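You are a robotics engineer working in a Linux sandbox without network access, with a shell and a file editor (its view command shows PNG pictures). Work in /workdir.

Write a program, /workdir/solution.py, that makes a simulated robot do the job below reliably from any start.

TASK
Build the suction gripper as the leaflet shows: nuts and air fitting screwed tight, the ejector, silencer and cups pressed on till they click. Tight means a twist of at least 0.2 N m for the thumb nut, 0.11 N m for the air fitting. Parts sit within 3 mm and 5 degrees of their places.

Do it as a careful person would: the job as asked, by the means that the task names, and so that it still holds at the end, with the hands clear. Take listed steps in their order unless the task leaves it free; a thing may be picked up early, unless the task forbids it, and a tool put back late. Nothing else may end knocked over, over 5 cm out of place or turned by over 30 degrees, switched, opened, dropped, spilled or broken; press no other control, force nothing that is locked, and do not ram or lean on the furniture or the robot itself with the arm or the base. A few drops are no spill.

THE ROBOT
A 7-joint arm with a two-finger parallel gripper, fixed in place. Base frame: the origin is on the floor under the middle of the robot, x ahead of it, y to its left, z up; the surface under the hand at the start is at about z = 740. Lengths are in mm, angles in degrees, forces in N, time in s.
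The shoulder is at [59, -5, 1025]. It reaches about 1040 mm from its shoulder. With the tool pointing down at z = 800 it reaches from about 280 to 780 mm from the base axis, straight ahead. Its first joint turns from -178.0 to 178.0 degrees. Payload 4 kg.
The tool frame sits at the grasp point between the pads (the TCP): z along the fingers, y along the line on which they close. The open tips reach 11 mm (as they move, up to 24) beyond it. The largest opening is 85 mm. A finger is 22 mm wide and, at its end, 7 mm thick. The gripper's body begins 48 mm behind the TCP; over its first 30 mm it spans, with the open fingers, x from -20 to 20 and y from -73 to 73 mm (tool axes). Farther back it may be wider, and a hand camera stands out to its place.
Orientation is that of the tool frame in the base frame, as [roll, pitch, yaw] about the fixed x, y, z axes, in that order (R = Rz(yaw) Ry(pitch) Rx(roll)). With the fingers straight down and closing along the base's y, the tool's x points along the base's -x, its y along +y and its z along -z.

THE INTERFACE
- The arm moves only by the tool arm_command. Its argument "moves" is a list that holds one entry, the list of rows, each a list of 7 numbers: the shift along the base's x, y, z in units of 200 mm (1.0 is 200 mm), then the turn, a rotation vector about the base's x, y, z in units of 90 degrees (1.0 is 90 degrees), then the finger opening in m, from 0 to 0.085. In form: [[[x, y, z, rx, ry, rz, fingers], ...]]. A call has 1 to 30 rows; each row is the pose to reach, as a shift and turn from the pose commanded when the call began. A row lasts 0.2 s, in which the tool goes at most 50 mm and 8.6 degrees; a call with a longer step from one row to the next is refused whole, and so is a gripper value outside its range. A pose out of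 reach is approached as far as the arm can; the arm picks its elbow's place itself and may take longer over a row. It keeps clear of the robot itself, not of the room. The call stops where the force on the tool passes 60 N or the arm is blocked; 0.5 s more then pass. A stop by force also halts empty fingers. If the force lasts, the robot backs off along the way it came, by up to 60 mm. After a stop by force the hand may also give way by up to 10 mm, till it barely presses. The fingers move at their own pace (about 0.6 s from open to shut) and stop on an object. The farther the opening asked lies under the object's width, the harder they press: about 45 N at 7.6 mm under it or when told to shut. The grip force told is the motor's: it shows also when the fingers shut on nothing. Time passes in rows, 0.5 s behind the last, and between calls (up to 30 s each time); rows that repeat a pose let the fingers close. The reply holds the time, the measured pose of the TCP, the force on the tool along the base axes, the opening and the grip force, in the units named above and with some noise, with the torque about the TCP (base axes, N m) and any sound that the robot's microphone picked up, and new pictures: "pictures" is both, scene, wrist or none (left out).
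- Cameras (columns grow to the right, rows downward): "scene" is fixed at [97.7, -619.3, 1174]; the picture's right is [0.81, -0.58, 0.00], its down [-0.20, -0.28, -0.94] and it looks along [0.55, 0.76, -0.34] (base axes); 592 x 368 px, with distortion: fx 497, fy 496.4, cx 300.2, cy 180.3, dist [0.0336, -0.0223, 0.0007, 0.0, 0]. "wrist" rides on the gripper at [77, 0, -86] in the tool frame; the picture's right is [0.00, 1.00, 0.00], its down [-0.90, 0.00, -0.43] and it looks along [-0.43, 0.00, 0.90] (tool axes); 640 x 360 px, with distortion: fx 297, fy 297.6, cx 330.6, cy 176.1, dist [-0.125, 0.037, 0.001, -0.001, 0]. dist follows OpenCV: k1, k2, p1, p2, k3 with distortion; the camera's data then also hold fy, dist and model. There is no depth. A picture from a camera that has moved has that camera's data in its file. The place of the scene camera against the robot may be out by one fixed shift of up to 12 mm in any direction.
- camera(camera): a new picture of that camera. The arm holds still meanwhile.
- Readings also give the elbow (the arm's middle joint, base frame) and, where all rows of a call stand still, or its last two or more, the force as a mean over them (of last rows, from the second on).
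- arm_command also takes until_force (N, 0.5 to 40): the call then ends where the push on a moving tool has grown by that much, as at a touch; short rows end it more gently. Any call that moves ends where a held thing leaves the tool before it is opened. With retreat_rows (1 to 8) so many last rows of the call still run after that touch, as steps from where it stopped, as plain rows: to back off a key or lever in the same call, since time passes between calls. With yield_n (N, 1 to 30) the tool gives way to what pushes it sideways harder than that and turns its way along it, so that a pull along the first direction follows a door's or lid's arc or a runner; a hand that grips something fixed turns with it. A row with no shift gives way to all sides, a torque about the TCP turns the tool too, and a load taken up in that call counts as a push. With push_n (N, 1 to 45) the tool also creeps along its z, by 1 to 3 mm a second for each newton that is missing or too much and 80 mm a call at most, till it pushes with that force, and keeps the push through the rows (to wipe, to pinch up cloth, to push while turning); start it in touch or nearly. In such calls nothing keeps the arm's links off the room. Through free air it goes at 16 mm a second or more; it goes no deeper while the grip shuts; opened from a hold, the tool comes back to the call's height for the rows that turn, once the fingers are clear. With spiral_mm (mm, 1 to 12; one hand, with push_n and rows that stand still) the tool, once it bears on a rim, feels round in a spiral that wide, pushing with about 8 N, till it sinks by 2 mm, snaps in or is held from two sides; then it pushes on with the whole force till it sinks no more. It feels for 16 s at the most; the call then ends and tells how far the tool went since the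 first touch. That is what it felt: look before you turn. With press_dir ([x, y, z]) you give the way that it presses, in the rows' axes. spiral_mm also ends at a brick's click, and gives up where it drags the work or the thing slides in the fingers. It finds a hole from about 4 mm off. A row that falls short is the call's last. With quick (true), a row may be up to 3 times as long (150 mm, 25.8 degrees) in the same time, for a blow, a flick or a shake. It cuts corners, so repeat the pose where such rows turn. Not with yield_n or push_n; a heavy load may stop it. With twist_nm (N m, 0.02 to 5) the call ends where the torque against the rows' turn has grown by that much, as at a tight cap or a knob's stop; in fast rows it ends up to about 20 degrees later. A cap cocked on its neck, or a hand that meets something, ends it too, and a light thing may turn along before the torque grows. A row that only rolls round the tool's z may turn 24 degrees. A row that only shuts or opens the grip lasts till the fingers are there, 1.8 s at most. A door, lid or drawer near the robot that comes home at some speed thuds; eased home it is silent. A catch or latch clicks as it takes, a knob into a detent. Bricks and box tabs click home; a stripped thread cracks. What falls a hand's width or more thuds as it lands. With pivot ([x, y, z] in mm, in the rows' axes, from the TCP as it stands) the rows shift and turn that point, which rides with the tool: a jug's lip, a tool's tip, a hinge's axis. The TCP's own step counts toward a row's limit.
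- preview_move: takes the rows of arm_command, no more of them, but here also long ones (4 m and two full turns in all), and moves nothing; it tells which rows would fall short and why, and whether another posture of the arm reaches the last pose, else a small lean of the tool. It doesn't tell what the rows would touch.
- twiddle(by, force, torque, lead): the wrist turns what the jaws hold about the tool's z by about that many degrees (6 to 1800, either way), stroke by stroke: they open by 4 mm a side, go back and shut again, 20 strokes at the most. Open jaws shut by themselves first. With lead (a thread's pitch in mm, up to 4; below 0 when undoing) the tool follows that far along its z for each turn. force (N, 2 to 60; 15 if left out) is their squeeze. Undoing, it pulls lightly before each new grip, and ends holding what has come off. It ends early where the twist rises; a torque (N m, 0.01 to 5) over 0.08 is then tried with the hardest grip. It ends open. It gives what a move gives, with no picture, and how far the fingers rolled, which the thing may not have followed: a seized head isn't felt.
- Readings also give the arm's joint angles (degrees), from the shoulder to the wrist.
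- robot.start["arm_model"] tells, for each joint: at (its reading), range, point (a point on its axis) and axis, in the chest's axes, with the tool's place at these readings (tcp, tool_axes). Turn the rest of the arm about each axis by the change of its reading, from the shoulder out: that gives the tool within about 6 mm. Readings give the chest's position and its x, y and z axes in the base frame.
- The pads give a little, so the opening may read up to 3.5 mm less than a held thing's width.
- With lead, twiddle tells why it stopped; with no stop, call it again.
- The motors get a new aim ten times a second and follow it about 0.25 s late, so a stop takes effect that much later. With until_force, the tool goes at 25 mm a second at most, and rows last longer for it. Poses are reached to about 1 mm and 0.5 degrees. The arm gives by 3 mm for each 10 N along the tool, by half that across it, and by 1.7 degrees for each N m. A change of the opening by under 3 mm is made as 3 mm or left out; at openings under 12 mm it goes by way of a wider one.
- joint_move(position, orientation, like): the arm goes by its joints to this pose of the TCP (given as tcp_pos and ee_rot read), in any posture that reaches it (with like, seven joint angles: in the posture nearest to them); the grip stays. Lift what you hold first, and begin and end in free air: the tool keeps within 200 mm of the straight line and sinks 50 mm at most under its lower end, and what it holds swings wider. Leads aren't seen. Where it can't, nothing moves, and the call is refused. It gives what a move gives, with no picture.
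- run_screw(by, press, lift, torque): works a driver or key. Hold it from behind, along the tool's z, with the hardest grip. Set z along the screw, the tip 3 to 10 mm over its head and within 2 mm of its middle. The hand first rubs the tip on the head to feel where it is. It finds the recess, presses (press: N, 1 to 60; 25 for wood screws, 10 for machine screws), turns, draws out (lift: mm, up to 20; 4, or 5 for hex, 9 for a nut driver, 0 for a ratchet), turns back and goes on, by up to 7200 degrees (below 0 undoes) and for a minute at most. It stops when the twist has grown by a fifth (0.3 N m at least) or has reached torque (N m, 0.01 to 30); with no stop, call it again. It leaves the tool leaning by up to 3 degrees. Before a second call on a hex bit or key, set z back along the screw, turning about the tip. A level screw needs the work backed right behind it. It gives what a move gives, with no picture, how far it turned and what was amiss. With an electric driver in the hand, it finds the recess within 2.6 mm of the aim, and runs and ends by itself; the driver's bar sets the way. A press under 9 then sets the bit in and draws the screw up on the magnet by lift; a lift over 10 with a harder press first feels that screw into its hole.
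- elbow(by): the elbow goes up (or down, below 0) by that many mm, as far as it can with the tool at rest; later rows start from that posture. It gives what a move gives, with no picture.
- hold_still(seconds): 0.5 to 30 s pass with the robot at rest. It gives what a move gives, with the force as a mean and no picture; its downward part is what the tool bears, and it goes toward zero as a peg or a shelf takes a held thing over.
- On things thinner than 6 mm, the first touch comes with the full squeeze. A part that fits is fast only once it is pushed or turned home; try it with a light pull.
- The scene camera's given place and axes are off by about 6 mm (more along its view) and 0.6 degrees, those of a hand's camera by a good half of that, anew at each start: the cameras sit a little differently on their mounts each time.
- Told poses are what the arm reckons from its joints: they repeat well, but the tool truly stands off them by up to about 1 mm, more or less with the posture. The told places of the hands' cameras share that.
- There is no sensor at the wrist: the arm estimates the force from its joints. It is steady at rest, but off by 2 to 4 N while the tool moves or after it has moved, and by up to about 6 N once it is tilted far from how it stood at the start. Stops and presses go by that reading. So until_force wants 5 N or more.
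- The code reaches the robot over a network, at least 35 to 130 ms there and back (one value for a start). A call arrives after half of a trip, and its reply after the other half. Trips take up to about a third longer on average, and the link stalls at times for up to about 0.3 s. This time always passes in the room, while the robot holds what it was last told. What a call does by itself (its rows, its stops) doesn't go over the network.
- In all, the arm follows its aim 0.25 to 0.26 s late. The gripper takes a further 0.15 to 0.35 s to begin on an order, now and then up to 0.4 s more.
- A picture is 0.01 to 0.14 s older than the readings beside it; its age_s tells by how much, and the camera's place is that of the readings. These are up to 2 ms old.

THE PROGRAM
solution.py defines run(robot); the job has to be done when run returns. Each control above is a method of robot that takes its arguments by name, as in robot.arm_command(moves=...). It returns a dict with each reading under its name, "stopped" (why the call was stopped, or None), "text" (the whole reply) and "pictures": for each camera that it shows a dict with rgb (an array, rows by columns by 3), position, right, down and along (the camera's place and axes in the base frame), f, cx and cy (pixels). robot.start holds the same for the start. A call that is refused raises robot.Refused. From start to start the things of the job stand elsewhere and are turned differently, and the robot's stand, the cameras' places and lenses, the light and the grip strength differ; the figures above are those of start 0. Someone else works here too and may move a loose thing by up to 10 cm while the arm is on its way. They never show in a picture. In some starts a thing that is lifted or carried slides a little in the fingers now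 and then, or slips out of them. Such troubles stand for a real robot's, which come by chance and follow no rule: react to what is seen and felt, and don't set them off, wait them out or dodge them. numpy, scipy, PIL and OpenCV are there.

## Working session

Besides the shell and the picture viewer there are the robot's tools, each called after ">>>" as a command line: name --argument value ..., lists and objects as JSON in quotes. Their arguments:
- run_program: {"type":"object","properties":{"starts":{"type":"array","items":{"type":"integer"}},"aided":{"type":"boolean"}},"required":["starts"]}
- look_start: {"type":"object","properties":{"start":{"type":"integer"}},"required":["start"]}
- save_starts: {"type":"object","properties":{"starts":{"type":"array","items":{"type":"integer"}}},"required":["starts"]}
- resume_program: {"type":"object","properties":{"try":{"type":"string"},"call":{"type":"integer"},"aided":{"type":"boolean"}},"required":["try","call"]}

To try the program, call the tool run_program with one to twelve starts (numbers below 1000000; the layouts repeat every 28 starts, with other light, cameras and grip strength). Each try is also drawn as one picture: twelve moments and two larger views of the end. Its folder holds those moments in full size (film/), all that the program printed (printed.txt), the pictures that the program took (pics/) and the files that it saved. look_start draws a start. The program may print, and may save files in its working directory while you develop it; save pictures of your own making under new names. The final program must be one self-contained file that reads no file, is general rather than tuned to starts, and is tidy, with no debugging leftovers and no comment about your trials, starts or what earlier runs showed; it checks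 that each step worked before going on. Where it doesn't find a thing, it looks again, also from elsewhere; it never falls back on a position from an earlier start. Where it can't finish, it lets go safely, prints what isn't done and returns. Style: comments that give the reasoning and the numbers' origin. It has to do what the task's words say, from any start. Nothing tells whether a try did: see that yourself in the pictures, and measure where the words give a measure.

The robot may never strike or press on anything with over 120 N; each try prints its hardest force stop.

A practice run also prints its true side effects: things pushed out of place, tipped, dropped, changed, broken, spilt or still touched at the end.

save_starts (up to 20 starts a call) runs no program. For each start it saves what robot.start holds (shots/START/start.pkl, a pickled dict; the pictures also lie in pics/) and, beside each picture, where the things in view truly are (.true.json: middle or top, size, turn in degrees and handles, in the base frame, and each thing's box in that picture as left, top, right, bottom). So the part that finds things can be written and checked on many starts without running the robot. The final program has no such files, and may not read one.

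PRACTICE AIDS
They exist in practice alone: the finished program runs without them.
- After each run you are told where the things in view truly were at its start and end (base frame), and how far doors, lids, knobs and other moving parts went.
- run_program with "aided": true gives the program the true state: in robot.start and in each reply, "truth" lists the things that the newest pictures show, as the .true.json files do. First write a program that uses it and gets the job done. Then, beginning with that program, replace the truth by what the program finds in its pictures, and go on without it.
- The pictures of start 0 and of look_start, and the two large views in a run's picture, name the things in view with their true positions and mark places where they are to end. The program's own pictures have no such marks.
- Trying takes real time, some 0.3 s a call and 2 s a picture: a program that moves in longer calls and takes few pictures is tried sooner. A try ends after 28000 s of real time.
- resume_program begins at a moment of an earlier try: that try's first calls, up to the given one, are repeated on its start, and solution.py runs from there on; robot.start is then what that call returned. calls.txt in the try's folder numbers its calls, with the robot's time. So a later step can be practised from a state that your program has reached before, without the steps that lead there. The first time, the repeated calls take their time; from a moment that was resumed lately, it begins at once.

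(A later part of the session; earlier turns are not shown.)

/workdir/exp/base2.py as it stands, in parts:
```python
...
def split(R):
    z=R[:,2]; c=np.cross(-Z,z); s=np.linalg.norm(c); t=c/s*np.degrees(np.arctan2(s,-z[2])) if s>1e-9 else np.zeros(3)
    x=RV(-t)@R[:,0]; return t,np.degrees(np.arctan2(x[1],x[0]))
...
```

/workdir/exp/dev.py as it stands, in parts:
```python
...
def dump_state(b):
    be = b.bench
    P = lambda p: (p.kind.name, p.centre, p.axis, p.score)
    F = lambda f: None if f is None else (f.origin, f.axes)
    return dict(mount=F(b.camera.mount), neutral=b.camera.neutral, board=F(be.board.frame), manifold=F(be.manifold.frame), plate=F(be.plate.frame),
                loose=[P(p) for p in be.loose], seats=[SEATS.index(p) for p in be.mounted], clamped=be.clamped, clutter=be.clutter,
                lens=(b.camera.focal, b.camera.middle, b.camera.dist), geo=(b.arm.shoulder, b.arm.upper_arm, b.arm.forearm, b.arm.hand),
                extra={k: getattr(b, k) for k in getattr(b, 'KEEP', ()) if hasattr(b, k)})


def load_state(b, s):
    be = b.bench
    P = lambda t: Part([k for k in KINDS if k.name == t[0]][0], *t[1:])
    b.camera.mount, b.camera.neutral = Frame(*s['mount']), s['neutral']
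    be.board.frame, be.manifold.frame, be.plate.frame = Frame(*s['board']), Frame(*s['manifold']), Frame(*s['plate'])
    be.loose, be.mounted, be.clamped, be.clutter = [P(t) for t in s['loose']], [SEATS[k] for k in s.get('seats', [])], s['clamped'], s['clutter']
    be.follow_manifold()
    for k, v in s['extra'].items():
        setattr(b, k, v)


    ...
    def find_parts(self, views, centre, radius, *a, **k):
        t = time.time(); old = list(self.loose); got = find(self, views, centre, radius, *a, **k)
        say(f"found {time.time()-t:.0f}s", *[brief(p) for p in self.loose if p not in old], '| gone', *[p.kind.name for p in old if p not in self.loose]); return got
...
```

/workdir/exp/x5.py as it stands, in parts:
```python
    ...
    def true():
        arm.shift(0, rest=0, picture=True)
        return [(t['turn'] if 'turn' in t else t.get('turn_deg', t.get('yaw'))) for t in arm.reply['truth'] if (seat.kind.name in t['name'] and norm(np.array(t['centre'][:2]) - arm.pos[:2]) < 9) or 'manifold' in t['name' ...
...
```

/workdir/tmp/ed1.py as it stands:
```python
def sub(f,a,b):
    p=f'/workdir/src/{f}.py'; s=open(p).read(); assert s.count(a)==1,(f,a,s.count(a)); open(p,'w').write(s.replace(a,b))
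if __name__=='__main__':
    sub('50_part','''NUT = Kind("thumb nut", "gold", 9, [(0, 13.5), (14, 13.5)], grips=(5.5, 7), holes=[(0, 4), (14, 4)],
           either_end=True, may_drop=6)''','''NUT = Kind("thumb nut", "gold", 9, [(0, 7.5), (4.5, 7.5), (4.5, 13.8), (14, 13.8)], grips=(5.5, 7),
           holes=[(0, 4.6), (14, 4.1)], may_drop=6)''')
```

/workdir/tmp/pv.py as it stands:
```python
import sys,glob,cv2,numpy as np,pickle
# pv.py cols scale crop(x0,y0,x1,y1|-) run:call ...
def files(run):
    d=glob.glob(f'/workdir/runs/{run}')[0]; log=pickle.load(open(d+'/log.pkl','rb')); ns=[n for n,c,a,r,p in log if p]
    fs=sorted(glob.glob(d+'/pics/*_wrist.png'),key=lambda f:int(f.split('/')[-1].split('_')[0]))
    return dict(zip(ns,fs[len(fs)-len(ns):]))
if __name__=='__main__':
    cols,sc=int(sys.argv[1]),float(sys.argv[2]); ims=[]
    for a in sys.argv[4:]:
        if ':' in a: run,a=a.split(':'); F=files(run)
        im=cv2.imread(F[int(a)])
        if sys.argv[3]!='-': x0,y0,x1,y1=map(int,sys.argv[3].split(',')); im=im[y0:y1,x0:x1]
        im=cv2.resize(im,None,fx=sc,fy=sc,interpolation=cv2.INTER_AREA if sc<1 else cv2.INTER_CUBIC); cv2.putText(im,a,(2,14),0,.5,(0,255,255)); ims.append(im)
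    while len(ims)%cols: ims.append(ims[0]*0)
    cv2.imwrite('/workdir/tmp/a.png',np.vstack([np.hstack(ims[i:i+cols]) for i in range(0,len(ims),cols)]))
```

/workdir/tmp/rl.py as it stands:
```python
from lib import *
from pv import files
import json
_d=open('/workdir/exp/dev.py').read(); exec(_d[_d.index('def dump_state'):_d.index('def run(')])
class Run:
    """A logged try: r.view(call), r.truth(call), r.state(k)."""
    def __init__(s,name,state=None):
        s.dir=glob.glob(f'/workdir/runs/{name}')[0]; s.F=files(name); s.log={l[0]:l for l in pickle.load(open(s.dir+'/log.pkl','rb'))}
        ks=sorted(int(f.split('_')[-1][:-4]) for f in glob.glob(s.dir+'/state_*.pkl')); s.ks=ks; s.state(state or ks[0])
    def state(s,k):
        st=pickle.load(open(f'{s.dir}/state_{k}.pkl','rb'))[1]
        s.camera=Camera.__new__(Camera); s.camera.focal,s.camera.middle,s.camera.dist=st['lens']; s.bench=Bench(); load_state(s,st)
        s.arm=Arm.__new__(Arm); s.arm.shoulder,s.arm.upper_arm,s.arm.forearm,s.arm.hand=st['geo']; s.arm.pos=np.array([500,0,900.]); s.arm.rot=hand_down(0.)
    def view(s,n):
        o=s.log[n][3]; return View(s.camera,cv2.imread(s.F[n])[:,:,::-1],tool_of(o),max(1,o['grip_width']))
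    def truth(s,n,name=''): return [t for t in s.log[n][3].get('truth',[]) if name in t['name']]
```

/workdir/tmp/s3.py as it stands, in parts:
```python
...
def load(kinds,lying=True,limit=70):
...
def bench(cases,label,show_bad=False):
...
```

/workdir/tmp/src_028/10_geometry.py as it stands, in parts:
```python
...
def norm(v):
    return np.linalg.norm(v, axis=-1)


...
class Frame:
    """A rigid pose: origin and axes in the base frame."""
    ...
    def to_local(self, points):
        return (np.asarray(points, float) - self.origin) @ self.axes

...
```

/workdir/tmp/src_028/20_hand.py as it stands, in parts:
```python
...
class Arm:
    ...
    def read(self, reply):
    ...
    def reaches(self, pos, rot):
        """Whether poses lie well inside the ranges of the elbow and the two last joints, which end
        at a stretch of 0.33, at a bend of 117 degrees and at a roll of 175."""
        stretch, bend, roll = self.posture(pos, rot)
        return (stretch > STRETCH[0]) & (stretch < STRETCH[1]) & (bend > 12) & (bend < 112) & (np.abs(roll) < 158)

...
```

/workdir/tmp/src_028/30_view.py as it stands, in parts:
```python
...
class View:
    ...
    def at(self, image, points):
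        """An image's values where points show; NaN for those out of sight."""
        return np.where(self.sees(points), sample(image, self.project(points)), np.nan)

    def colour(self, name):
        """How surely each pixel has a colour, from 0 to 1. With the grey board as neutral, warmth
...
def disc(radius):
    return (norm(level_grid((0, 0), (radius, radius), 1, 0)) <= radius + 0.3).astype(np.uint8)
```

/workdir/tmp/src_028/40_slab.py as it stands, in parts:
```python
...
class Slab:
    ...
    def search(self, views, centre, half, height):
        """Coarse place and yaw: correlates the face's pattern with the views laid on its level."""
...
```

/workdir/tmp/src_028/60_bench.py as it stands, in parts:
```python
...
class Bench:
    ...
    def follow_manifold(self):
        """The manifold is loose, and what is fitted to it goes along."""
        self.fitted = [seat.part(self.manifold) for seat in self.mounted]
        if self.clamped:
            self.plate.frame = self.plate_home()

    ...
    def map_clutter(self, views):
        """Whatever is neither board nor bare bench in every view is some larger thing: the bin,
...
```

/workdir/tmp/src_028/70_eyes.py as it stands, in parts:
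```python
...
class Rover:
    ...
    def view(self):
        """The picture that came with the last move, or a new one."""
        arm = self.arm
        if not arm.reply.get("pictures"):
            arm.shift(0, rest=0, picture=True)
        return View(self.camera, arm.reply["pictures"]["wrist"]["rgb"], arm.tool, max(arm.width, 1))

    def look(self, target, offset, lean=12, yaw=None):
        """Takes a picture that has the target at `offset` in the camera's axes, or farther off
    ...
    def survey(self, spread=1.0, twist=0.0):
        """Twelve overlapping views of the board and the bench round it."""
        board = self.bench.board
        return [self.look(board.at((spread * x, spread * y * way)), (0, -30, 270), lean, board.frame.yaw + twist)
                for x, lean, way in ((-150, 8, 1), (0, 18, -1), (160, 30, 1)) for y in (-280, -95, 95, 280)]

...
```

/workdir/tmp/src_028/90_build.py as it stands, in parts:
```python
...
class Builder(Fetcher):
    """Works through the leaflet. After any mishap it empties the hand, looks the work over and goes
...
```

View /workdir/tmp/b.png

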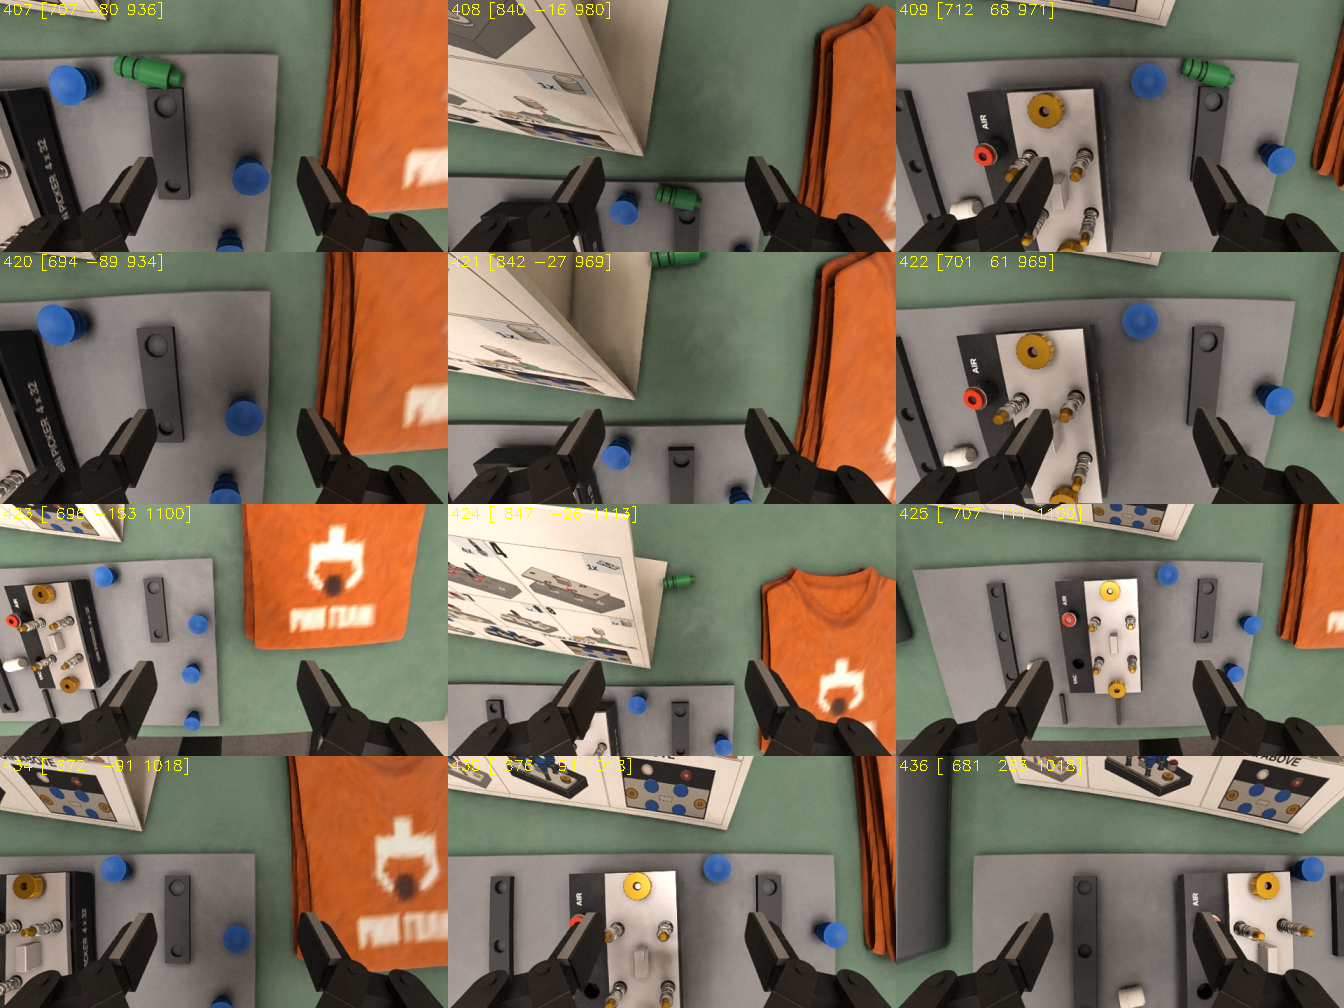

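View /workdir/tmp/a.png

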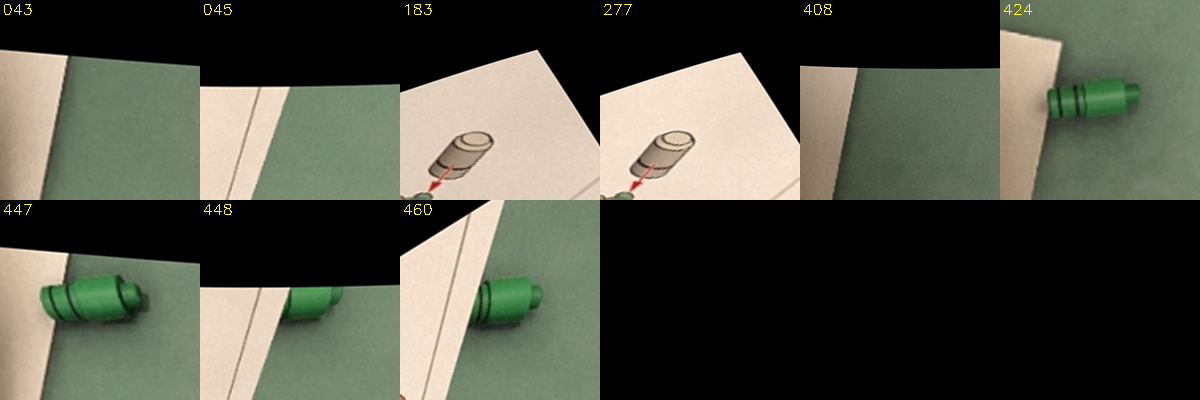

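```bash
cd /workdir/tmp && cat > slips.py <<'E'
from rl import *
import re
for d in sorted(glob.glob('/workdir/runs/0[12]*_*')):
    if not os.path.exists(d+'/state_1.pkl') or not os.path.exists(d+'/log.txt'): continue
    st=pickle.load(open(d+'/state_1.pkl','rb'))[1]; F=Frame(*st['board']); T=open(d+'/log.txt').read().split('\n'); last=None
    for i,l in enumerate(T):
        m=re.search(r'> take <([a-z ]+) \[([^\]]*)\]',l)
        if m: last=(m[1],np.array(m[2].split(),float))
        if re.match(r' *#\d+',l) and 'held thing left' in l and last:
            pos=np.array(re.search(r'\[([^\]]*)\] F',l)[1].split(),float); nxt=None
            for k in T[i:]:
                m=re.search(r'> take <([a-z ]+) \[([^\]]*)\]',k)
                if m and m[1]==last[0]: nxt=np.array(m[2].split(),float); break
            print(d[14:],l.split()[0],last[0],'from',F.to_local(last[1]).round(),'hand',F.to_local(pos).round(),'next',None if nxt is None else (F.to_local(nxt).round(),round(norm((nxt-pos)[:2]))))
E
python3 slips.py; python3 - <<'E'
import json,glob
for k in (0,1,2,4,8,12,15,16):
    for f in glob.glob(f'/workdir/shots/{k}/pics/*scene.true.json'):
        j=json.load(open(f)); L=j if isinstance(j,list) else j.get('things',j)
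        for t in L:
            if any(w in t['name'] for w in ('leaf','board','bin','shirt','cloth')): print(k,{a:b for a,b in t.items() if a!='box'})
E
```

```text
014_start11 #195 stem from [ -57. -244.    9.] hand [ -64. -248.   48.] next (array([ -40., -209.,    9.]), 46)
014_start11 #414 silencer from [ -38. -178.   15.] hand [  21. -102.  113.] next (array([   1., -132.,   15.]), 36)
014_start11 #447 cup from [  57. -174.   15.] hand [  57. -174.   48.] next (array([  37., -210.,   22.]), 42)
014_start3 #180 thumb nut from [ 52. 236.   7.] hand [ 61.  89. 114.] next (array([ 62., 143.,  15.]), 54)
015_start32 #108 stem from [ -18. -145.   29.] hand [ 46. -42. 107.] next (array([ 50., 288.,  29.]), 330)
015_start38 #45 filter from [-156.  282.    7.] hand [-15. 129. 103.] next (array([-53., 186.,   7.]), 68)
015_start38 #214 air fitting from [ 123. -250.   11.] hand [ 43. 221.  35.] next (array([ 58., 206.,  11.]), 21)
019_start29 #231 air fitting from [ -33. -275.   11.] hand [ -30. -236.   48.] next (array([ -34., -224.,   11.]), 12)
019_start44 #98 stem from [-119.  323.   19.] hand [ 60.  61. 134.] next (array([ 35., 115.,  29.]), 60)
020_start22 #196 thumb nut from [ -8. 301.   7.] hand [-47. 269.  65.] next (array([ -9., 303.,   7.]), 51)
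020_start22 #243 thumb nut from [175. 294.   3.] hand [-39. 265.  68.] next (array([ 14., 271.,   7.]), 53)
020_start23 #179 thumb nut from [119. 216.   7.] hand [ 78. 225.  66.] next (array([119., 214.,   7.]), 43)
020_start23 #408 cup from [146. -50.  15.] hand [146. -51.  47.] next (array([177., -81.,   8.]), 43)
020_start25 #133 stem from [ 58. 240.  29.] hand [ 51.  33. 113.] next (array([146., -49.,  29.]), 125)
020_start27 #218 air fitting from [ -12. -203.   11.] hand [  -7. -158.   72.] next (array([ -15., -204.,   11.]), 46)
020_start27 #280 ejector from [-73. 235.  28.] hand [-32. 200.  97.] next (array([-73., 235.,  28.]), 54)
021_start124 #197 stem from [-20. 236.  29.] hand [ -4. 179. 112.] next (array([-22., 236.,  29.]), 60)
021_start124 #288 air fitting from [ -39. -159.   11.] hand [ -39. -191.   68.] next (array([ -57., -141.,   11.]), 53)
021_start137 #134 stem from [142.  91.  29.] hand [140.  90. 112.] next (array([141.,  91.,  29.]), 1)
022_start141 #172 stem from [ -2. 236.  29.] hand [-79. -30. 121.] next None
022_start143 #369 air fitting from [ 156. -206.   10.] hand [  81. -234.   75.] next (array([ 142., -281.,   11.]), 77)
022_start146 #196 stem from [ -0. 234.  29.] hand [-115.   -0.   58.] next None
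022_start147 #630 thumb nut from [ 16. 236.   7.] hand [ 39. 114. 117.] next (array([ 17., 115.,   7.]), 22)
022_start147 #647 thumb nut from [ 17. 115.   7.] hand [ 26.  64. 129.] next (array([24., 79., 69.]), 15)
022_start147 #677 thumb nut from [ 16. 236.   7.] hand [ 15. 236.  41.] next (array([ 15., 237.,   7.]), 1)
022_start147 #688 thumb nut from [ 15. 237.   7.] hand [ 24. 208.  67.] next (array([ 23., 243.,   7.]), 35)
022_start147 #798 thumb nut from [ 16. 236.   7.] hand [ 38. 129.  93.] next (array([ 29., 181.,   7.]), 53)
022_start150 #135 stem from [ 34. 237.  29.] hand [ 37. 179. 112.] next (array([ 38., 236.,  29.]), 57)
022_start154 #456 cup from [  39. -259.   15.] hand [  60. -163.   80.] next (array([-124., -260.,   15.]), 208)
024_start174 #201 stem from [  1. 229.  29.] hand [-72.   0.  96.] next None
024_start181 #230 air fitting from [-188.  -91.    1.] hand [-177.  -91.   73.] next None
025_start211 #261 air fitting from [-92. 235.  16.] hand [-91. 236.  58.] next (array([-87., 238.,  16.]), 5)
025_start218 #235 thumb nut from [-92. 236.   7.] hand [-92. 236.  42.] next (array([-93., 236.,   7.]), 1)
025_start218 #319 air fitting from [ -92. -124.   16.] hand [ 39. -66. 131.] next (array([  2., -82.,  64.]), 41)
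025_start223 #203 thumb nut from [-57. 236.   7.] hand [  5.  83. 118.] next (array([-13., 118.,  14.]), 39)
025_start223 #263 air fitting from [ -12. -203.   11.] hand [  2. -96. 116.] next (array([   8., -116.,   11.]), 21)
026_start207 #414 cup from [ 122. -252.   15.] hand [ -21. -183.   68.] next (array([ -32., -228.,   14.]), 46)
026_start226 #123 stem from [-159.  256.   29.] hand [-119.  256.  112.] next (array([-72., 189.,  29.]), 82)
026_start228 #147 stem from [122. 326.  19.] hand [ 89. 306. 105.] next (array([ 59., 333.,  -1.]), 41)
```

```bash
cd /workdir && ls shots/8 shots/8/pics; python3 - <<'E'
import json,glob,pickle
seen=set()
for f in sorted(glob.glob('/workdir/shots/*/**/*.true.json',recursive=True)):
    j=json.load(open(f)); L=j if isinstance(j,list) else [v for v in j.values() if isinstance(v,list)][0]
    for t in L:
        if t['name'] not in seen: seen.add(t['name']); print(f,t)
E
```

```text
shots/8:
pics
start.pkl

shots/8/pics:
000_scene.json
000_scene.png
000_scene.true.json
000_wrist.json
000_wrist.png
000_wrist.true.json
/workdir/shots/0/pics/000_scene.true.json {'name': 'gripper manifold', 'centre': [654.0, 30.0, 778.0], 'size': [190.0, 126.0, 57.0], 'yaw': -90.0, 'tilt': 0, 'foot_top_z': [750.0, 807.0], 'box': [281, 193, 398, 259]}
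/workdir/shots/0/pics/000_scene.true.json {'name': 'bronze filter', 'centre': [431.0, 300.0, 747.0], 'size': [16.0, 16.0, 14.0], 'yaw': 100.0, 'tilt': 0, 'foot_top_z': [740.0, 754.0], 'box': [165, 210, 174, 219]}
/workdir/shots/0/pics/000_scene.true.json {'name': 'cup stem', 'centre': [651.0, -94.0, 779.0], 'size': [24.0, 24.0, 58.0], 'yaw': 66.0, 'tilt': 0, 'foot_top_z': [750.0, 808.0], 'box': [374, 229, 389, 263]}
/workdir/shots/0/pics/000_scene.true.json {'name': 'clamp plate', 'centre': [493.0, 30.0, 770.0], 'size': [184.0, 76.0, 24.0], 'yaw': -90.0, 'tilt': 0, 'foot_top_z': [758.0, 782.0], 'box': [219, 226, 314, 284]}
/workdir/shots/0/pics/000_scene.true.json {'name': 'thumb nut', 'centre': [705.0, 350.0, 749.0], 'size': [27.0, 27.0, 14.0], 'yaw': -33.0, 'tilt': 20, 'foot_top_z': [736.0, 762.0], 'box': [263, 178, 275, 184]}
/workdir/shots/0/pics/000_scene.true.json {'name': 'air fitting', 'centre': [766.0, -36.0, 761.0], 'size': [22.0, 22.0, 32.0], 'yaw': -131.0, 'tilt': 91, 'foot_top_z': [748.0, 774.0], 'box': [396, 221, 414, 233]}
/workdir/shots/0/pics/000_scene.true.json {'name': 'ejector cartridge', 'centre': [595.0, -126.0, 761.0], 'size': [22.0, 22.0, 55.0], 'yaw': 65.0, 'tilt': 90, 'foot_top_z': [749.0, 773.0], 'box': [352, 265, 388, 281]}
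/workdir/shots/0/pics/000_scene.true.json {'name': 'silencer', 'centre': [558.0, -180.0, 765.0], 'size': [23.0, 23.0, 30.0], 'yaw': -90.0, 'tilt': 0, 'foot_top_z': [750.0, 780.0], 'box': [369, 281, 386, 307]}
/workdir/shots/0/pics/000_scene.true.json {'name': 'suction cup', 'centre': [460.0, -181.0, 765.0], 'size': [32.0, 32.0, 30.0], 'yaw': 164.0, 'tilt': 0, 'foot_top_z': [750.0, 780.0], 'box': [313, 300, 337, 330]}
```

```bash
cd /workdir && cat dev.sh && ./dev.sh 0 0 && tail -5 solution.py | cut -c1-200; grep -n "DEV.update\|DEV\[" solution.py | head -5 | cut -c1-200
```

```text
#!/bin/sh
# dev.sh [first last [run]]: builds solution.py with the wrapper; with run, resumes at step `first` of runs/<run>
cd /workdir && python3 - "$@" <<'P'
import os,sys,glob,pickle,zlib,base64
a=sys.argv[1:]; cfg=''
if a: cfg=f"DEV.update(first={a[0]}, last={a[1]})\n"
if len(a)>2:
    raw=open(glob.glob(f'runs/{a[2]}*/state_{a[0]}.pkl')[0],'rb').read()
    cfg+=f"import zlib,base64\nDEV['resume']=zlib.decompress(base64.b64decode('{base64.b64encode(zlib.compress(raw)).decode()}'))\n"
    print('resume at call',pickle.loads(raw)[0])
open('solution.py','w').write(''.join(open(f).read() for f in sorted(glob.glob('src/*.py')))+open('exp/dev.py').read().replace('#CONFIG',cfg)+(open(os.environ['X']).read() if os.environ.get('X') else ''))
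P
python3 -m py_compile solution.py
        pickle.dump(log, open('log.pkl', 'wb'))
        builtins.print(f"seats {len(B[0].bench.mounted)} real {time.time()-t0:.0f}", '; '.join(events)[:300])


TRACED = ['inspect', 'choose', 'fetch', 'take', 'put_down', 'hover', 'enter', 'recover', 'survey', 'audit', 'screw', 'press', 'lay_plate', 'grip_handle', 'find_plate', 'in_the_way', 'calibrate']
2050:DEV.update(first=0, last=0)
2091:    if DEV['resume']:
2092:        n[0], state = pickle.loads(DEV['resume'])
2134:    plain_next, plain_init, steps, B = Builder.next_step, Builder.__init__, [DEV['first']], []
2143:        if step is None or len(self.bench.mounted) >= DEV['last']: return None
```

```bash
cd /workdir/tmp && python3 - <<'E'
from ed1 import sub
sub('60_bench','''        self.clutter = None

''','''        self.clutter, self.bare = None, False       # maps of the bench round the board

''')
sub('60_bench','''        """Whatever is neither board nor bare bench in every view is some larger thing: the bin,
        the cloth, the leaflet. Its height is a guess that rises inwards like the leaflet's slope."""
''','''        """Whatever no view so far has shown as board or bare bench is some larger thing: the bin, the
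        cloth, the leaflet. Its height is a guess that rises inwards. The leaflet, behind the board, slopes
        back by 1 in 2 to a height of 270 mm, and is that high right up to its sides."""
''')
sub('60_bench','''        bare = np.any([view.at(cv2.blur(view.colour("bench"), (3, 3)), places) > 0.55 for view in views], 0)
        bare = cv2.morphologyEx(bare.astype(np.uint8), cv2.MORPH_OPEN, disc(1))
''','''        self.bare |= np.any([view.at(cv2.blur(view.colour("bench"), (3, 3)), places) > 0.55 for view in views], 0)
        bare = cv2.morphologyEx(self.bare.astype(np.uint8), cv2.MORPH_OPEN, disc(1))
''')
sub('60_bench','''        self.clutter = np.where(taken, np.minimum(70 + 1.2 * inside, 190), 0).astype(np.float32)
''','''        behind = taken * (grid[..., 0] > self.board.half[0]) * (np.abs(grid[..., 1]) < self.board.half[1])
        leaflet = behind * np.minimum(2 * 3 * np.cumsum(behind, 0), 270)
        self.clutter = np.maximum(taken * np.minimum(70 + 1.2 * inside, 190), leaflet).astype(np.float32)
''')
sub('70_eyes','''# Surveys to try in turn for a part that is missing: (spread, twist).
SEARCHES = [(1.0, 0), (1.35, 0), (1.15, 30), (0.8, -30)]
''','''# Surveys to try in turn for a part that is missing: (spread, twist, shift to the back, distance).
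# The two from higher up take in all of the bench that the hand reaches.
SEARCHES = [(1.0, 0), (1.35, 0), (1.15, 30), (1.35, 0, 110, 380), (1.0, 0, 170, 380), (0.8, -30)]
''')
sub('70_eyes','''    def survey(self, spread=1.0, twist=0.0):
''','''    def survey(self, spread=1.0, twist=0.0, back=0.0, distance=270):
''')
sub('70_eyes','''        board = self.bench.board
        return [self.look(board.at((spread * x, spread * y * way)), (0, -30, 270), lean, board.frame.yaw + twist)
''','''        board, yaw = self.bench.board, self.bench.board.frame.yaw + twist
        return [self.look(board.at((spread * x + back, spread * y * way)), (0, -30, distance), lean, yaw)
''')
sub('80_fetch','''            if search:
                bench.find_parts(self.survey(*search), bench.board.frame.origin, 600)
''','''            if search:                       # the survey before may hold the second view of a part
                views = views[-12:] + self.survey(*search)
                bench.map_clutter(views)
                bench.find_parts(views, bench.board.frame.origin, 600)
''')
sub('80_fetch','''        bench = self.bench

        def cost(part):''','''        bench, views = self.bench, []

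        def cost(part):''')
E
cd .. && python3 - <<'E'
p='exp/dev.py'; s=open(p).read()
s=s.replace("clutter=be.clutter,\n","clutter=be.clutter, bare=be.bare,\n").replace("    be.follow_manifold()\n    for k","    be.bare = s.get('bare', False)\n    be.follow_manifold()\n    for k")
open(p,'w').write(s)
E
grep -n bare exp/dev.py; cat > exp/far.py <<'E'

_stock = Builder.take_stock
def _more(self):
    _stock(self)
    if START_FAR:
        for search in SEARCHES[3:5]:
            views = self.survey(*search); self.bench.map_clutter(views)
START_FAR = False
Builder.take_stock = _more
E
./dev.sh 0 1
```

```text
16:                loose=[P(p) for p in be.loose], seats=[SEATS.index(p) for p in be.mounted], clamped=be.clamped, clutter=be.clutter, bare=be.bare,
27:    be.bare = s.get('bare', False)
```

>>> run_program --starts '[288]' --aided true

```text
start 288: the program ran to its end; ended at 194 s after 56 calls; force stops 0; side effects: none; picture: runs/029_start288/film.png
truly, at the start (base frame, mm): gripper manifold middle [600.0, 153.0, 778.0], turned 1.0 degrees; bronze filter middle [481.0, 316.0, 757.0], turned 97.0 degrees; cup stem middle [385.0, 390.0, 769.0], turned -6.0 degrees; bronze filter middle [661.0, 294.0, 757.0], turned 54.0 degrees; cup stem middle [540.0, 416.0, 779.0], turned 91.0 degrees; bronze filter middle [441.0, 535.0, 747.0], turned -115.0 degrees; cup stem middle [712.0, 295.0, 779.0], turned -83.0 degrees; bronze filter middle [705.0, 394.0, 757.0], turned -36.0 degrees; cup stem middle [558.0, 465.0, 779.0], turned -72.0 degrees; clamp plate middle [444.0, 191.0, 770.0], turned -91.0 degrees; thumb nut middle [661.0, 490.0, 757.0], turned -43.0 degrees; thumb nut middle [593.0, 292.0, 757.0], turned -29.0 degrees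; air fitting middle [609.0, 39.0, 761.0], turned 3.0 degrees; ejector cartridge middle [706.0, -16.0, 761.0], turned 73.0 degrees; silencer middle [545.0, 275.0, 761.0], turned 100.0 degrees; suction cup middle [613.0, -99.0, 765.0], turned -138.0 degrees
truly, at the end (base frame, mm): gripper manifold middle [600.0, 153.0, 778.0], turned 1.0 degrees; bronze filter middle [481.0, 316.0, 757.0], turned 97.0 degrees; cup stem middle [385.0, 390.0, 769.0], turned -6.0 degrees; bronze filter middle [661.0, 294.0, 757.0], turned 54.0 degrees; cup stem middle [540.0, 416.0, 779.0], turned 91.0 degrees; bronze filter middle [568.0, 157.0, 771.0], turned -104.0 degrees; cup stem middle [712.0, 295.0, 779.0], turned -83.0 degrees; bronze filter middle [705.0, 394.0, 757.0], turned -36.0 degrees; cup stem middle [558.0, 465.0, 779.0], turned -72.0 degrees; clamp plate middle [444.0, 191.0, 770.0], turned -91.0 degrees; thumb nut middle [661.0, 490.0, 757.0], turned -43.0 degrees; thumb nut middle [593.0, 292.0, 757.0], turned -29.0 degrees; air fitting middle [609.0, 41.0, 761.0], turned 92.0 degrees; ejector cartridge middle [708.0, -17.0, 761.0], turned -16.0 degrees; silencer middle [546.0, 275.0, 762.0], turned 11.0 degrees; suction cup middle [613.0, -99.0, 765.0], turned -138.0 degrees
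The suction gripper is built.
seats 1 real 184
```

```bash
cd /workdir && python3 - <<'E'
import pickle
n,s=pickle.load(open('runs/029_start288/state_1.pkl','rb'))
print([(l[0],l[1].round()) for l in s['loose']])
s['seats']=list(range(11)); s['clamped']=True; s['loose']=[l for l in s['loose'] if l[0] in('cup','silencer')]
pickle.dump((369,s),open('runs/029_start288/state_13.pkl','wb'))
E
./dev.sh 13 12 029_start288
```

```text
[('cup', array([419., -69., 765.])), ('cup', array([524., -79., 765.])), ('cup', array([613., -99., 765.])), ('cup', array([698.,  47., 765.])), ('ejector', array([708., -17., 761.])), ('thumb nut', array([662., 491., 757.])), ('thumb nut', array([594., 293., 757.])), ('filter', array([661., 295., 757.])), ('filter', array([705., 395., 757.])), ('filter', array([441., 536., 747.])), ('filter', array([481., 316., 757.])), ('air fitting', array([610.,  41., 761.])), ('stem', array([385., 391., 769.])), ('stem', array([712., 295., 779.])), ('stem', array([558., 466., 779.])), ('stem', array([540., 417., 779.])), ('silencer', array([546., 275., 762.]))]
resume at call 369
```

>>> resume_program --try "028_start288" --call 369 --aided true

```text
start 288: the program ran to its end; ended at 1808 s after 110 calls; force stops 0; side effects: none; picture: runs/030_start288/film.png
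truly, at the start (base frame, mm): gripper manifold middle [600.0, 153.0, 778.0], turned 1.0 degrees; bronze filter middle [481.0, 316.0, 757.0], turned 97.0 degrees; cup stem middle [385.0, 390.0, 769.0], turned -6.0 degrees; bronze filter middle [661.0, 294.0, 757.0], turned 54.0 degrees; cup stem middle [540.0, 416.0, 779.0], turned 91.0 degrees; bronze filter middle [441.0, 535.0, 747.0], turned -115.0 degrees; cup stem middle [712.0, 295.0, 779.0], turned -83.0 degrees; bronze filter middle [705.0, 394.0, 757.0], turned -36.0 degrees; cup stem middle [558.0, 465.0, 779.0], turned -72.0 degrees; clamp plate middle [444.0, 191.0, 770.0], turned -91.0 degrees; thumb nut middle [661.0, 490.0, 757.0], turned -43.0 degrees; thumb nut middle [593.0, 292.0, 757.0], turned -29.0 degrees; air fitting middle [609.0, 39.0, 761.0], turned 3.0 degrees; ejector cartridge middle [706.0, -16.0, 761.0], turned 73.0 degrees; silencer middle [545.0, 275.0, 761.0], turned 100.0 degrees; suction cup middle [613.0, -99.0, 765.0], turned -138.0 degrees
truly, at the end (base frame, mm): gripper manifold middle [601.0, 153.0, 778.0], turned 0.0 degrees; cup stem middle [569.0, 158.0, 807.0], turned -7.0 degrees; cup stem middle [633.0, 158.0, 807.0], turned 91.0 degrees; cup stem middle [633.0, 106.0, 807.0], turned -71.0 degrees; cup stem middle [569.0, 106.0, 807.0], turned -56.0 degrees; clamp plate middle [602.0, 132.0, 804.0], turned -180.0 degrees; thumb nut middle [679.0, 133.0, 805.0], turned -50.0 degrees; thumb nut middle [523.0, 132.0, 805.0], turned -52.0 degrees; air fitting middle [641.0, 195.0, 796.0], turned 132.0 degrees; ejector cartridge middle [561.0, 195.0, 794.0], turned 153.0 degrees; silencer middle [543.0, 278.0, 762.0], turned -169.0 degrees; suction cup middle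 [613.0, -99.0, 765.0], turned -138.0 degrees; suction cup middle [697.0, 46.0, 765.0], turned 1.0 degrees; suction cup middle [523.0, -78.0, 765.0], turned 59.0 degrees; suction cup middle [418.0, -69.0, 765.0], turned -30.0 degrees; suction gripper kit board middle [559.0, 188.0, 749.0], turned -91.0 degrees
The suction gripper is built.
seats 12 real 411 #430  hold what they should
```

```bash
cd /workdir; grep -v -E "^ *#[0-9]+ .* PIC *$" runs/030_start288/log.txt | cut -c1-230 | head -90
```

```text
=== STEP 13 fit ejector (-40, 41.5)
> fetch ejector 0.00 False
 > choose ejector ()
  > survey 1.00 0
  found 28s <cup [613.2 -99.1 764.9] ax[  0   0 100] s0.51> <cup [523.7 -78.5 764.9] ax[  0   0 100] s0.48> <cup [418.8 -68.7 764.9] ax[  0   0 100] s0.48> <cup [698.   46.5 764.9] ax[  0   0 100] s0.46> <silencer [543.2 278.7 761
  > survey 1.35 0
  found 45s <cup [613.4 -98.7 764.9] ax[  0   0 100] s0.54> <cup [419.  -68.7 764.9] ax[  0   0 100] s0.52> <cup [523.8 -78.4 764.9] ax[  0   0 100] s0.51> <cup [698.   46.4 764.9] ax[  0   0 100] s0.48> <ejector [905.5 -31.4 750.
  < plan_grasp <G2 [894.  -32.6 764.5] lean40 yaw6 w55/66 c55.3 d0.0>
 < choose <ejector [905.5 -31.4 750.7] ax[ 11 -99   1] s0.31>
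 > inspect [905.5 -31.4 750.7]
  found 1s | gone ejector
 > inspect [905.5 -31.4 750.7] 330
  found 1s | gone
 > choose ejector ()
  > survey 1.00 0
  found 24s <cup [613.  -98.9 764.9] ax[  0   0 100] s0.52> <cup [523.5 -78.4 764.9] ax[  0   0 100] s0.49> <cup [418.9 -68.7 764.9] ax[  0   0 100] s0.47> <cup [697.7  46.4 764.9] ax[  0   0 100] s0.45> <silencer [543.3 278.7 762
  > survey 1.35 0
  found 41s <cup [613.3 -98.6 764.9] ax[  0   0 100] s0.53> <cup [419.1 -68.8 764.9] ax[  0   0 100] s0.50> <cup [523.7 -78.3 764.9] ax[  0   0 100] s0.50> <cup [697.7  46.5 764.9] ax[  0   0 100] s0.47> <ejector [907.2 -31.2 750.
  < plan_grasp <G2 [900.6 -31.9 763.9] lean40 yaw5 w55/66 c52.2 d0.0>
 < choose <ejector [907.2 -31.2 750.5] ax[   9 -100    2] s0.32>
 > inspect [907.2 -31.2 750.5]
  found 0s <ejector [906.5 -31.6 750.9] ax[ 11 -99   5] s0.24> | gone ejector
 < plan_grasp <G2 [899.9 -32.3 764.2] lean40 yaw6 w55/66 c52.8 d0.0>
 > in_the_way <ejector [906.5 -31.6 750.9] ax[ 11 -99   5] s0.24> <G2 [899.9 -32.3 764.2] lean40 yaw6 w55/66 c52.8 d0.0>
 > take <ejector [906.5 -31.6 750.9] ax[ 11 -99   5] s0.24> <G2 [899.9 -32.3 764.2] lean40 yaw6 w55/66 c52.8 d0.0>
  #427 t1673.3 arm_c 14  [900.1 -32.1 845.5] F [-3.3 -2.1  2.7] w66.4 g0.8    
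  #428 t1677.9 arm_c 20 {'until_force': 9} [899.6 -32.5 769.7] F [-2.6 -1.3  2. ] w66.4 g0.2    
  #429 t1679.4 arm_c 5 {'until_force': 8} [900.1 -32.4 764.5] F [-3.1 -2.1  2.7] w66.4 g0.4    
  #430 t1681.0 arm_c 1  [901.  -33.6 766. ] F [-2.9 -2.4  3.1] w0.0 g33.7    
  !! take Mishap('the fingers do not hold what they should')
 > recover
  #431 t1682.4 arm_c 4  [900.9 -33.5 766. ] F [-2.4 -2.6  3.6] w0.0 g33.0    
  #432 t1683.7 arm_c 1  [900.6 -32.1 764.1] F [-2.  -2.5  2.1] w66.4 g0.1    
  #433 t1684.9 arm_c 3  [900.2 -32.  794.4] F [-1.9 -1.6 -0.6] w66.4 g0.1    
 < recover [900.9 -33.5 760. ]
 > inspect [906.5 -31.6 750.9]
  found 0s <ejector [940.4 -37.4 750.8] ax[-21 -98   1] s0.48> | gone ejector
 < plan_grasp <G2 [933.9 -36.  764.2] lean40 yaw-12 w55/66 c161.1 d0.0>
 > in_the_way <ejector [940.4 -37.4 750.8] ax[-21 -98   1] s0.48> <G2 [933.9 -36.  764.2] lean40 yaw-12 w55/66 c161.1 d0.0>
 > take <ejector [940.4 -37.4 750.8] ax[-21 -98   1] s0.48> <G2 [933.9 -36.  764.2] lean40 yaw-12 w55/66 c161.1 d0.0>
  #437 t1699.6 arm_c 15  [934.1 -36.5 844.5] F [-2. -3.  1.] w66.4 g0.0    
  #438 t1704.3 arm_c 20 {'until_force': 9} [934.2 -35.8 770.5] F [-2.3 -3.4  1.1] w66.4 g0.0    
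  #439 t1706.1 arm_c 6 {'until_force': 8} [933.6 -35.7 764.3] F [-3.4 -1.8  1.3] w66.4 g0.0    
  #440 t1708.5 arm_c 1  [933.9 -35.4 764.4] F [-3.2 -1.   0.7] w55.2 g41.7    
  #441 t1709.6 arm_c 3  [933.1 -36.3 775.7] F [-2.3 -0.5  0.4] w55.2 g41.4    
 > put_down
  < plan_put_down <G2 [506.7   9.3 775.6] lean0 yaw-15 w55/67 c2.3 d0.0>
  #442 t1715.8 arm_c 25  [506.8   9.5 784.5] F [-0.9  0.6 -1.4] w55.2 g41.8    
  #443 t1718.4 arm_c 12 {'until_force': 6} [506.9   9.4 775.5] F [-2.4  0.6  0.3] w55.2 g42.3    stopped in row 10: the force on the tool changed by as much as was asked; the commanded pose now lies on the row's line, as far along
  #444 t1719.5 arm_c 1  [506.9   9.4 775.5] F [-2.2  0.2 -0.2] w66.8 g0.1    
  #445 t1720.7 arm_c 3  [506.7   9.5 805.4] F [-1.9 -0.2 -0.4] w66.8 g0.0    
 < put_down [503.7  10.2 760.7]
 > inspect [503.7  10.2 760.7]
  found 1s <ejector [504.7  11.2 760.9] ax[-26 -97   2] s0.49> | gone ejector
 < plan_grasp <G1 [502.6   3.3 777.4] lean39 yaw-105 w22/35 c13.0 d0.0>
 > in_the_way <ejector [504.7  11.2 760.9] ax[-26 -97   2] s0.49> <G1 [502.6   3.3 777.4] lean39 yaw-105 w22/35 c13.0 d0.0>
 > take <ejector [504.7  11.2 760.9] ax[-26 -97   2] s0.49> <G1 [502.6   3.3 777.4] lean39 yaw-105 w22/35 c13.0 d0.0>
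  #449 t1733.2 arm_c 20  [502.8   3.5 797.6] F [-1.6 -0.3  0.5] w34.8 g0.1    
  #450 t1734.8 arm_c 5 {'until_force': 9} [502.5   3.5 783.4] F [-0.7 -0.1  0.3] w34.8 g0.1    
  #451 t1736.3 arm_c 5 {'until_force': 8} [502.6   3.6 777.4] F [-1.6  0.1  0.9] w34.8 g0.0    
  #452 t1737.5 arm_c 1  [502.6   3.6 777.4] F [-1.6  0.1  0.9] w21.6 g42.2    
  #453 t1738.6 arm_c 3  [502.5   3.2 789.7] F [-0.8 -0.7 -1. ] w21.6 g42.0    
 > put_down
  < plan_put_down <G1 [507.8  -5.7 785.7] lean50 yaw105 w22/34 c2.5 d0.0>
  #454 t1744.0 arm_c 23  [506.8  -4.2 826.1] F [-1.2  0.  -0.2] w21.6 g41.7    
  #455 t1746.4 arm_c 9  [508.1  -5.3 795.3] F [-0.4  1.5  0. ] w21.6 g41.8    
  #456 t1749.3 arm_c 12 {'until_force': 6} [507.9  -5.9 784.8] F [-1.9  1.3  6.8] w21.6 g42.1    stopped in row 12: the force on the tool changed by as much as was asked; the commanded pose now lies on the row's line, as far along
  #457 t1750.4 arm_c 1  [507.9  -5.9 784.8] F [-0.8  1.8  0.9] w34.4 g0.0    
  #458 t1751.8 arm_c 4  [507.8  -5.4 813.9] F [ 0.3  0.9 -1.3] w34.4 g0.0    
 < put_down [503.7   9.9 776.6]
 > inspect [503.7   9.9 776.6]
  #459 t1754.5 elbow  {'by': 300} [508.   -5.7 814.8] F [-0.6  2.1  0.5] w34.4 g0.1   {'out of reach, approached as far as the arm can': 'row 1'} 
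  found 1s <ejector [504.2   9.  777.4] ax[  0   0 100] s0.36> | gone ejector
 < plan_grasp <G0 [504.2   9.  808. ] lean0 yaw-105 w22/35 c0.0 d0.0>
 > in_the_way <ejector [504.2   9.  777.4] ax[  0   0 100] s0.36> <G0 [504.2   9.  808. ] lean0 yaw-105 w22/35 c0.0 d0.0>
 > take <ejector [504.2   9.  777.4] ax[  0   0 100] s0.36> <G0 [504.2   9.  808. ] lean0 yaw-105 w22/35 c0.0 d0.0>
  #463 t1769.5 arm_c 19  [504.1   9.  828.3] F [-1.4  0.4  0.7] w34.8 g0.1    
  #464 t1771.0 arm_c 5 {'until_force': 9} [503.8   8.9 813.6] F [-0.6  0.4  0.9] w34.8 g0.1    
  #465 t1772.6 arm_c 5 {'until_force': 8} [504.5   9.2 807.8] F [-1.  -1.   0.1] w34.8 g0.1    
  #466 t1773.9 arm_c 1  [504.5   9.2 808. ] F [-1.2 -1.1  0.3] w22.0 g41.7    
  #467 t1775.1 arm_c 3  [503.9   9.3 820.3] F [-1.2 -0.9 -0.2] w22.0 g41.6    
> hover ejector (-40, 41.5)
 #468 t1777.7 elbow  {'by': 300} [504.2   9.2 820.1] F [-1.2  0.2 -0.6] w22.0 g42.0   {'out of reach, approached as far as the arm can': 'row 1'} 
 slab [92 38] 1 [601.9 132.4 798. ] yaw0.51 tilt0.0 share0.72
 slab [95.  63.1] 1 [601.4 153.6 788. ] yaw0.57 tilt0.0 share0.65
< hover ([561.  195.  845.8],.)
> enter [561.  195.  845.8] (5.50,20) 12 True
 #470 t1782.1 arm_c 2  [560.8 194.5 855.4] F [-1.2  0.4 -0.5] w22.0 g41.9    
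 #471 t1788.0 arm_c 27 {'until_force': 12} [561.1 195.4 830.7] F [-1.6  0.7  1. ] w22.0 g41.7    stopped in row 26: the force on the tool changed by as much as was asked; the commanded pose now lies on the row's line, as far along
> press ejector (-40, 41.5) [561.  195.  845.8] 0
```

View /workdir/runs/030_start288/film.png

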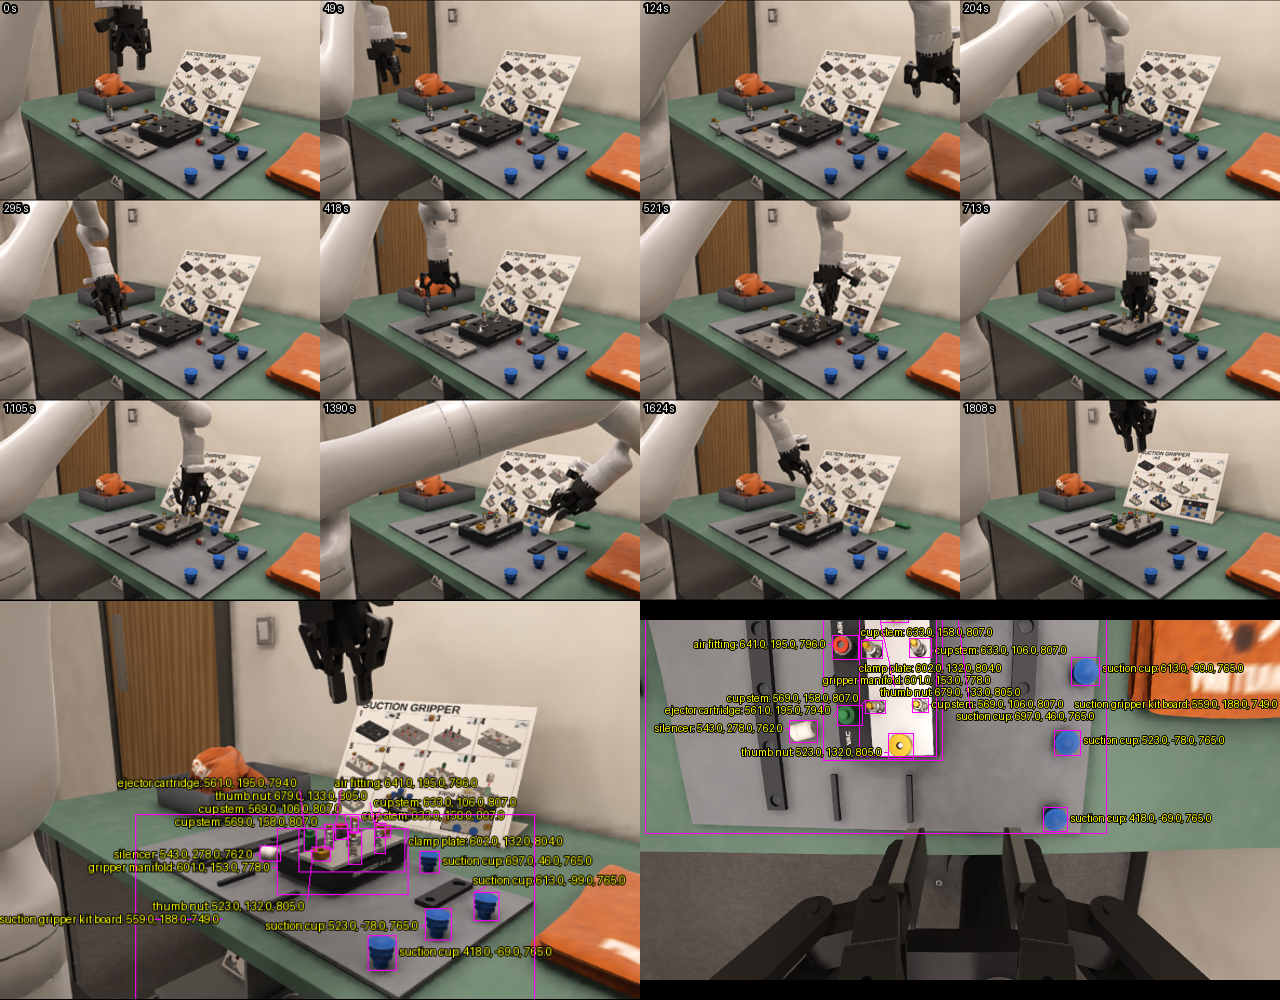

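```bash
cd /workdir/tmp && cat > leaf.py <<'E'
import glob,cv2,numpy as np,sys
for d in sorted(glob.glob('/workdir/runs/'+sys.argv[1])):
    F=sorted(glob.glob(d+'/film/*.png'))
    if len(F)<2: continue
    a,b=cv2.imread(F[0]),cv2.imread(F[-1]); ga,gb=[cv2.cvtColor(x,cv2.COLOR_BGR2GRAY) for x in (a,b)]
    sift=cv2.SIFT_create(3000); ka,da=sift.detectAndCompute(ga,None); kb,db=sift.detectAndCompute(gb,None)
    M=[m for m,n in cv2.BFMatcher().knnMatch(da,db,k=2) if m.distance<0.7*n.distance]
    pa=np.array([ka[m.queryIdx].pt for m in M]); pb=np.array([kb[m.trainIdx].pt for m in M]); s=np.linalg.norm(pb-pa,axis=1)
    paper=cv2.blur(ga,(15,15))[pa[:,1].astype(int),pa[:,0].astype(int)]>np.percentile(ga,55)
    still=(s<0.6)&paper; moved=(s>=0.8)&(s<70)&paper
    if moved.sum()>0.25*still.sum() or still.sum()<40: print(d[14:],still.sum(),moved.sum(),np.median(s[moved]).round(1) if moved.any() else '')
print('done')
E
python3 leaf.py '0[23]*'
```

```text
020_start25 14 235 1.6
021_start137 53 193 2.3
022_start157 40 197 1.7
025_start213 15 200 3.8
030_start288 6 107 15.6
done
```

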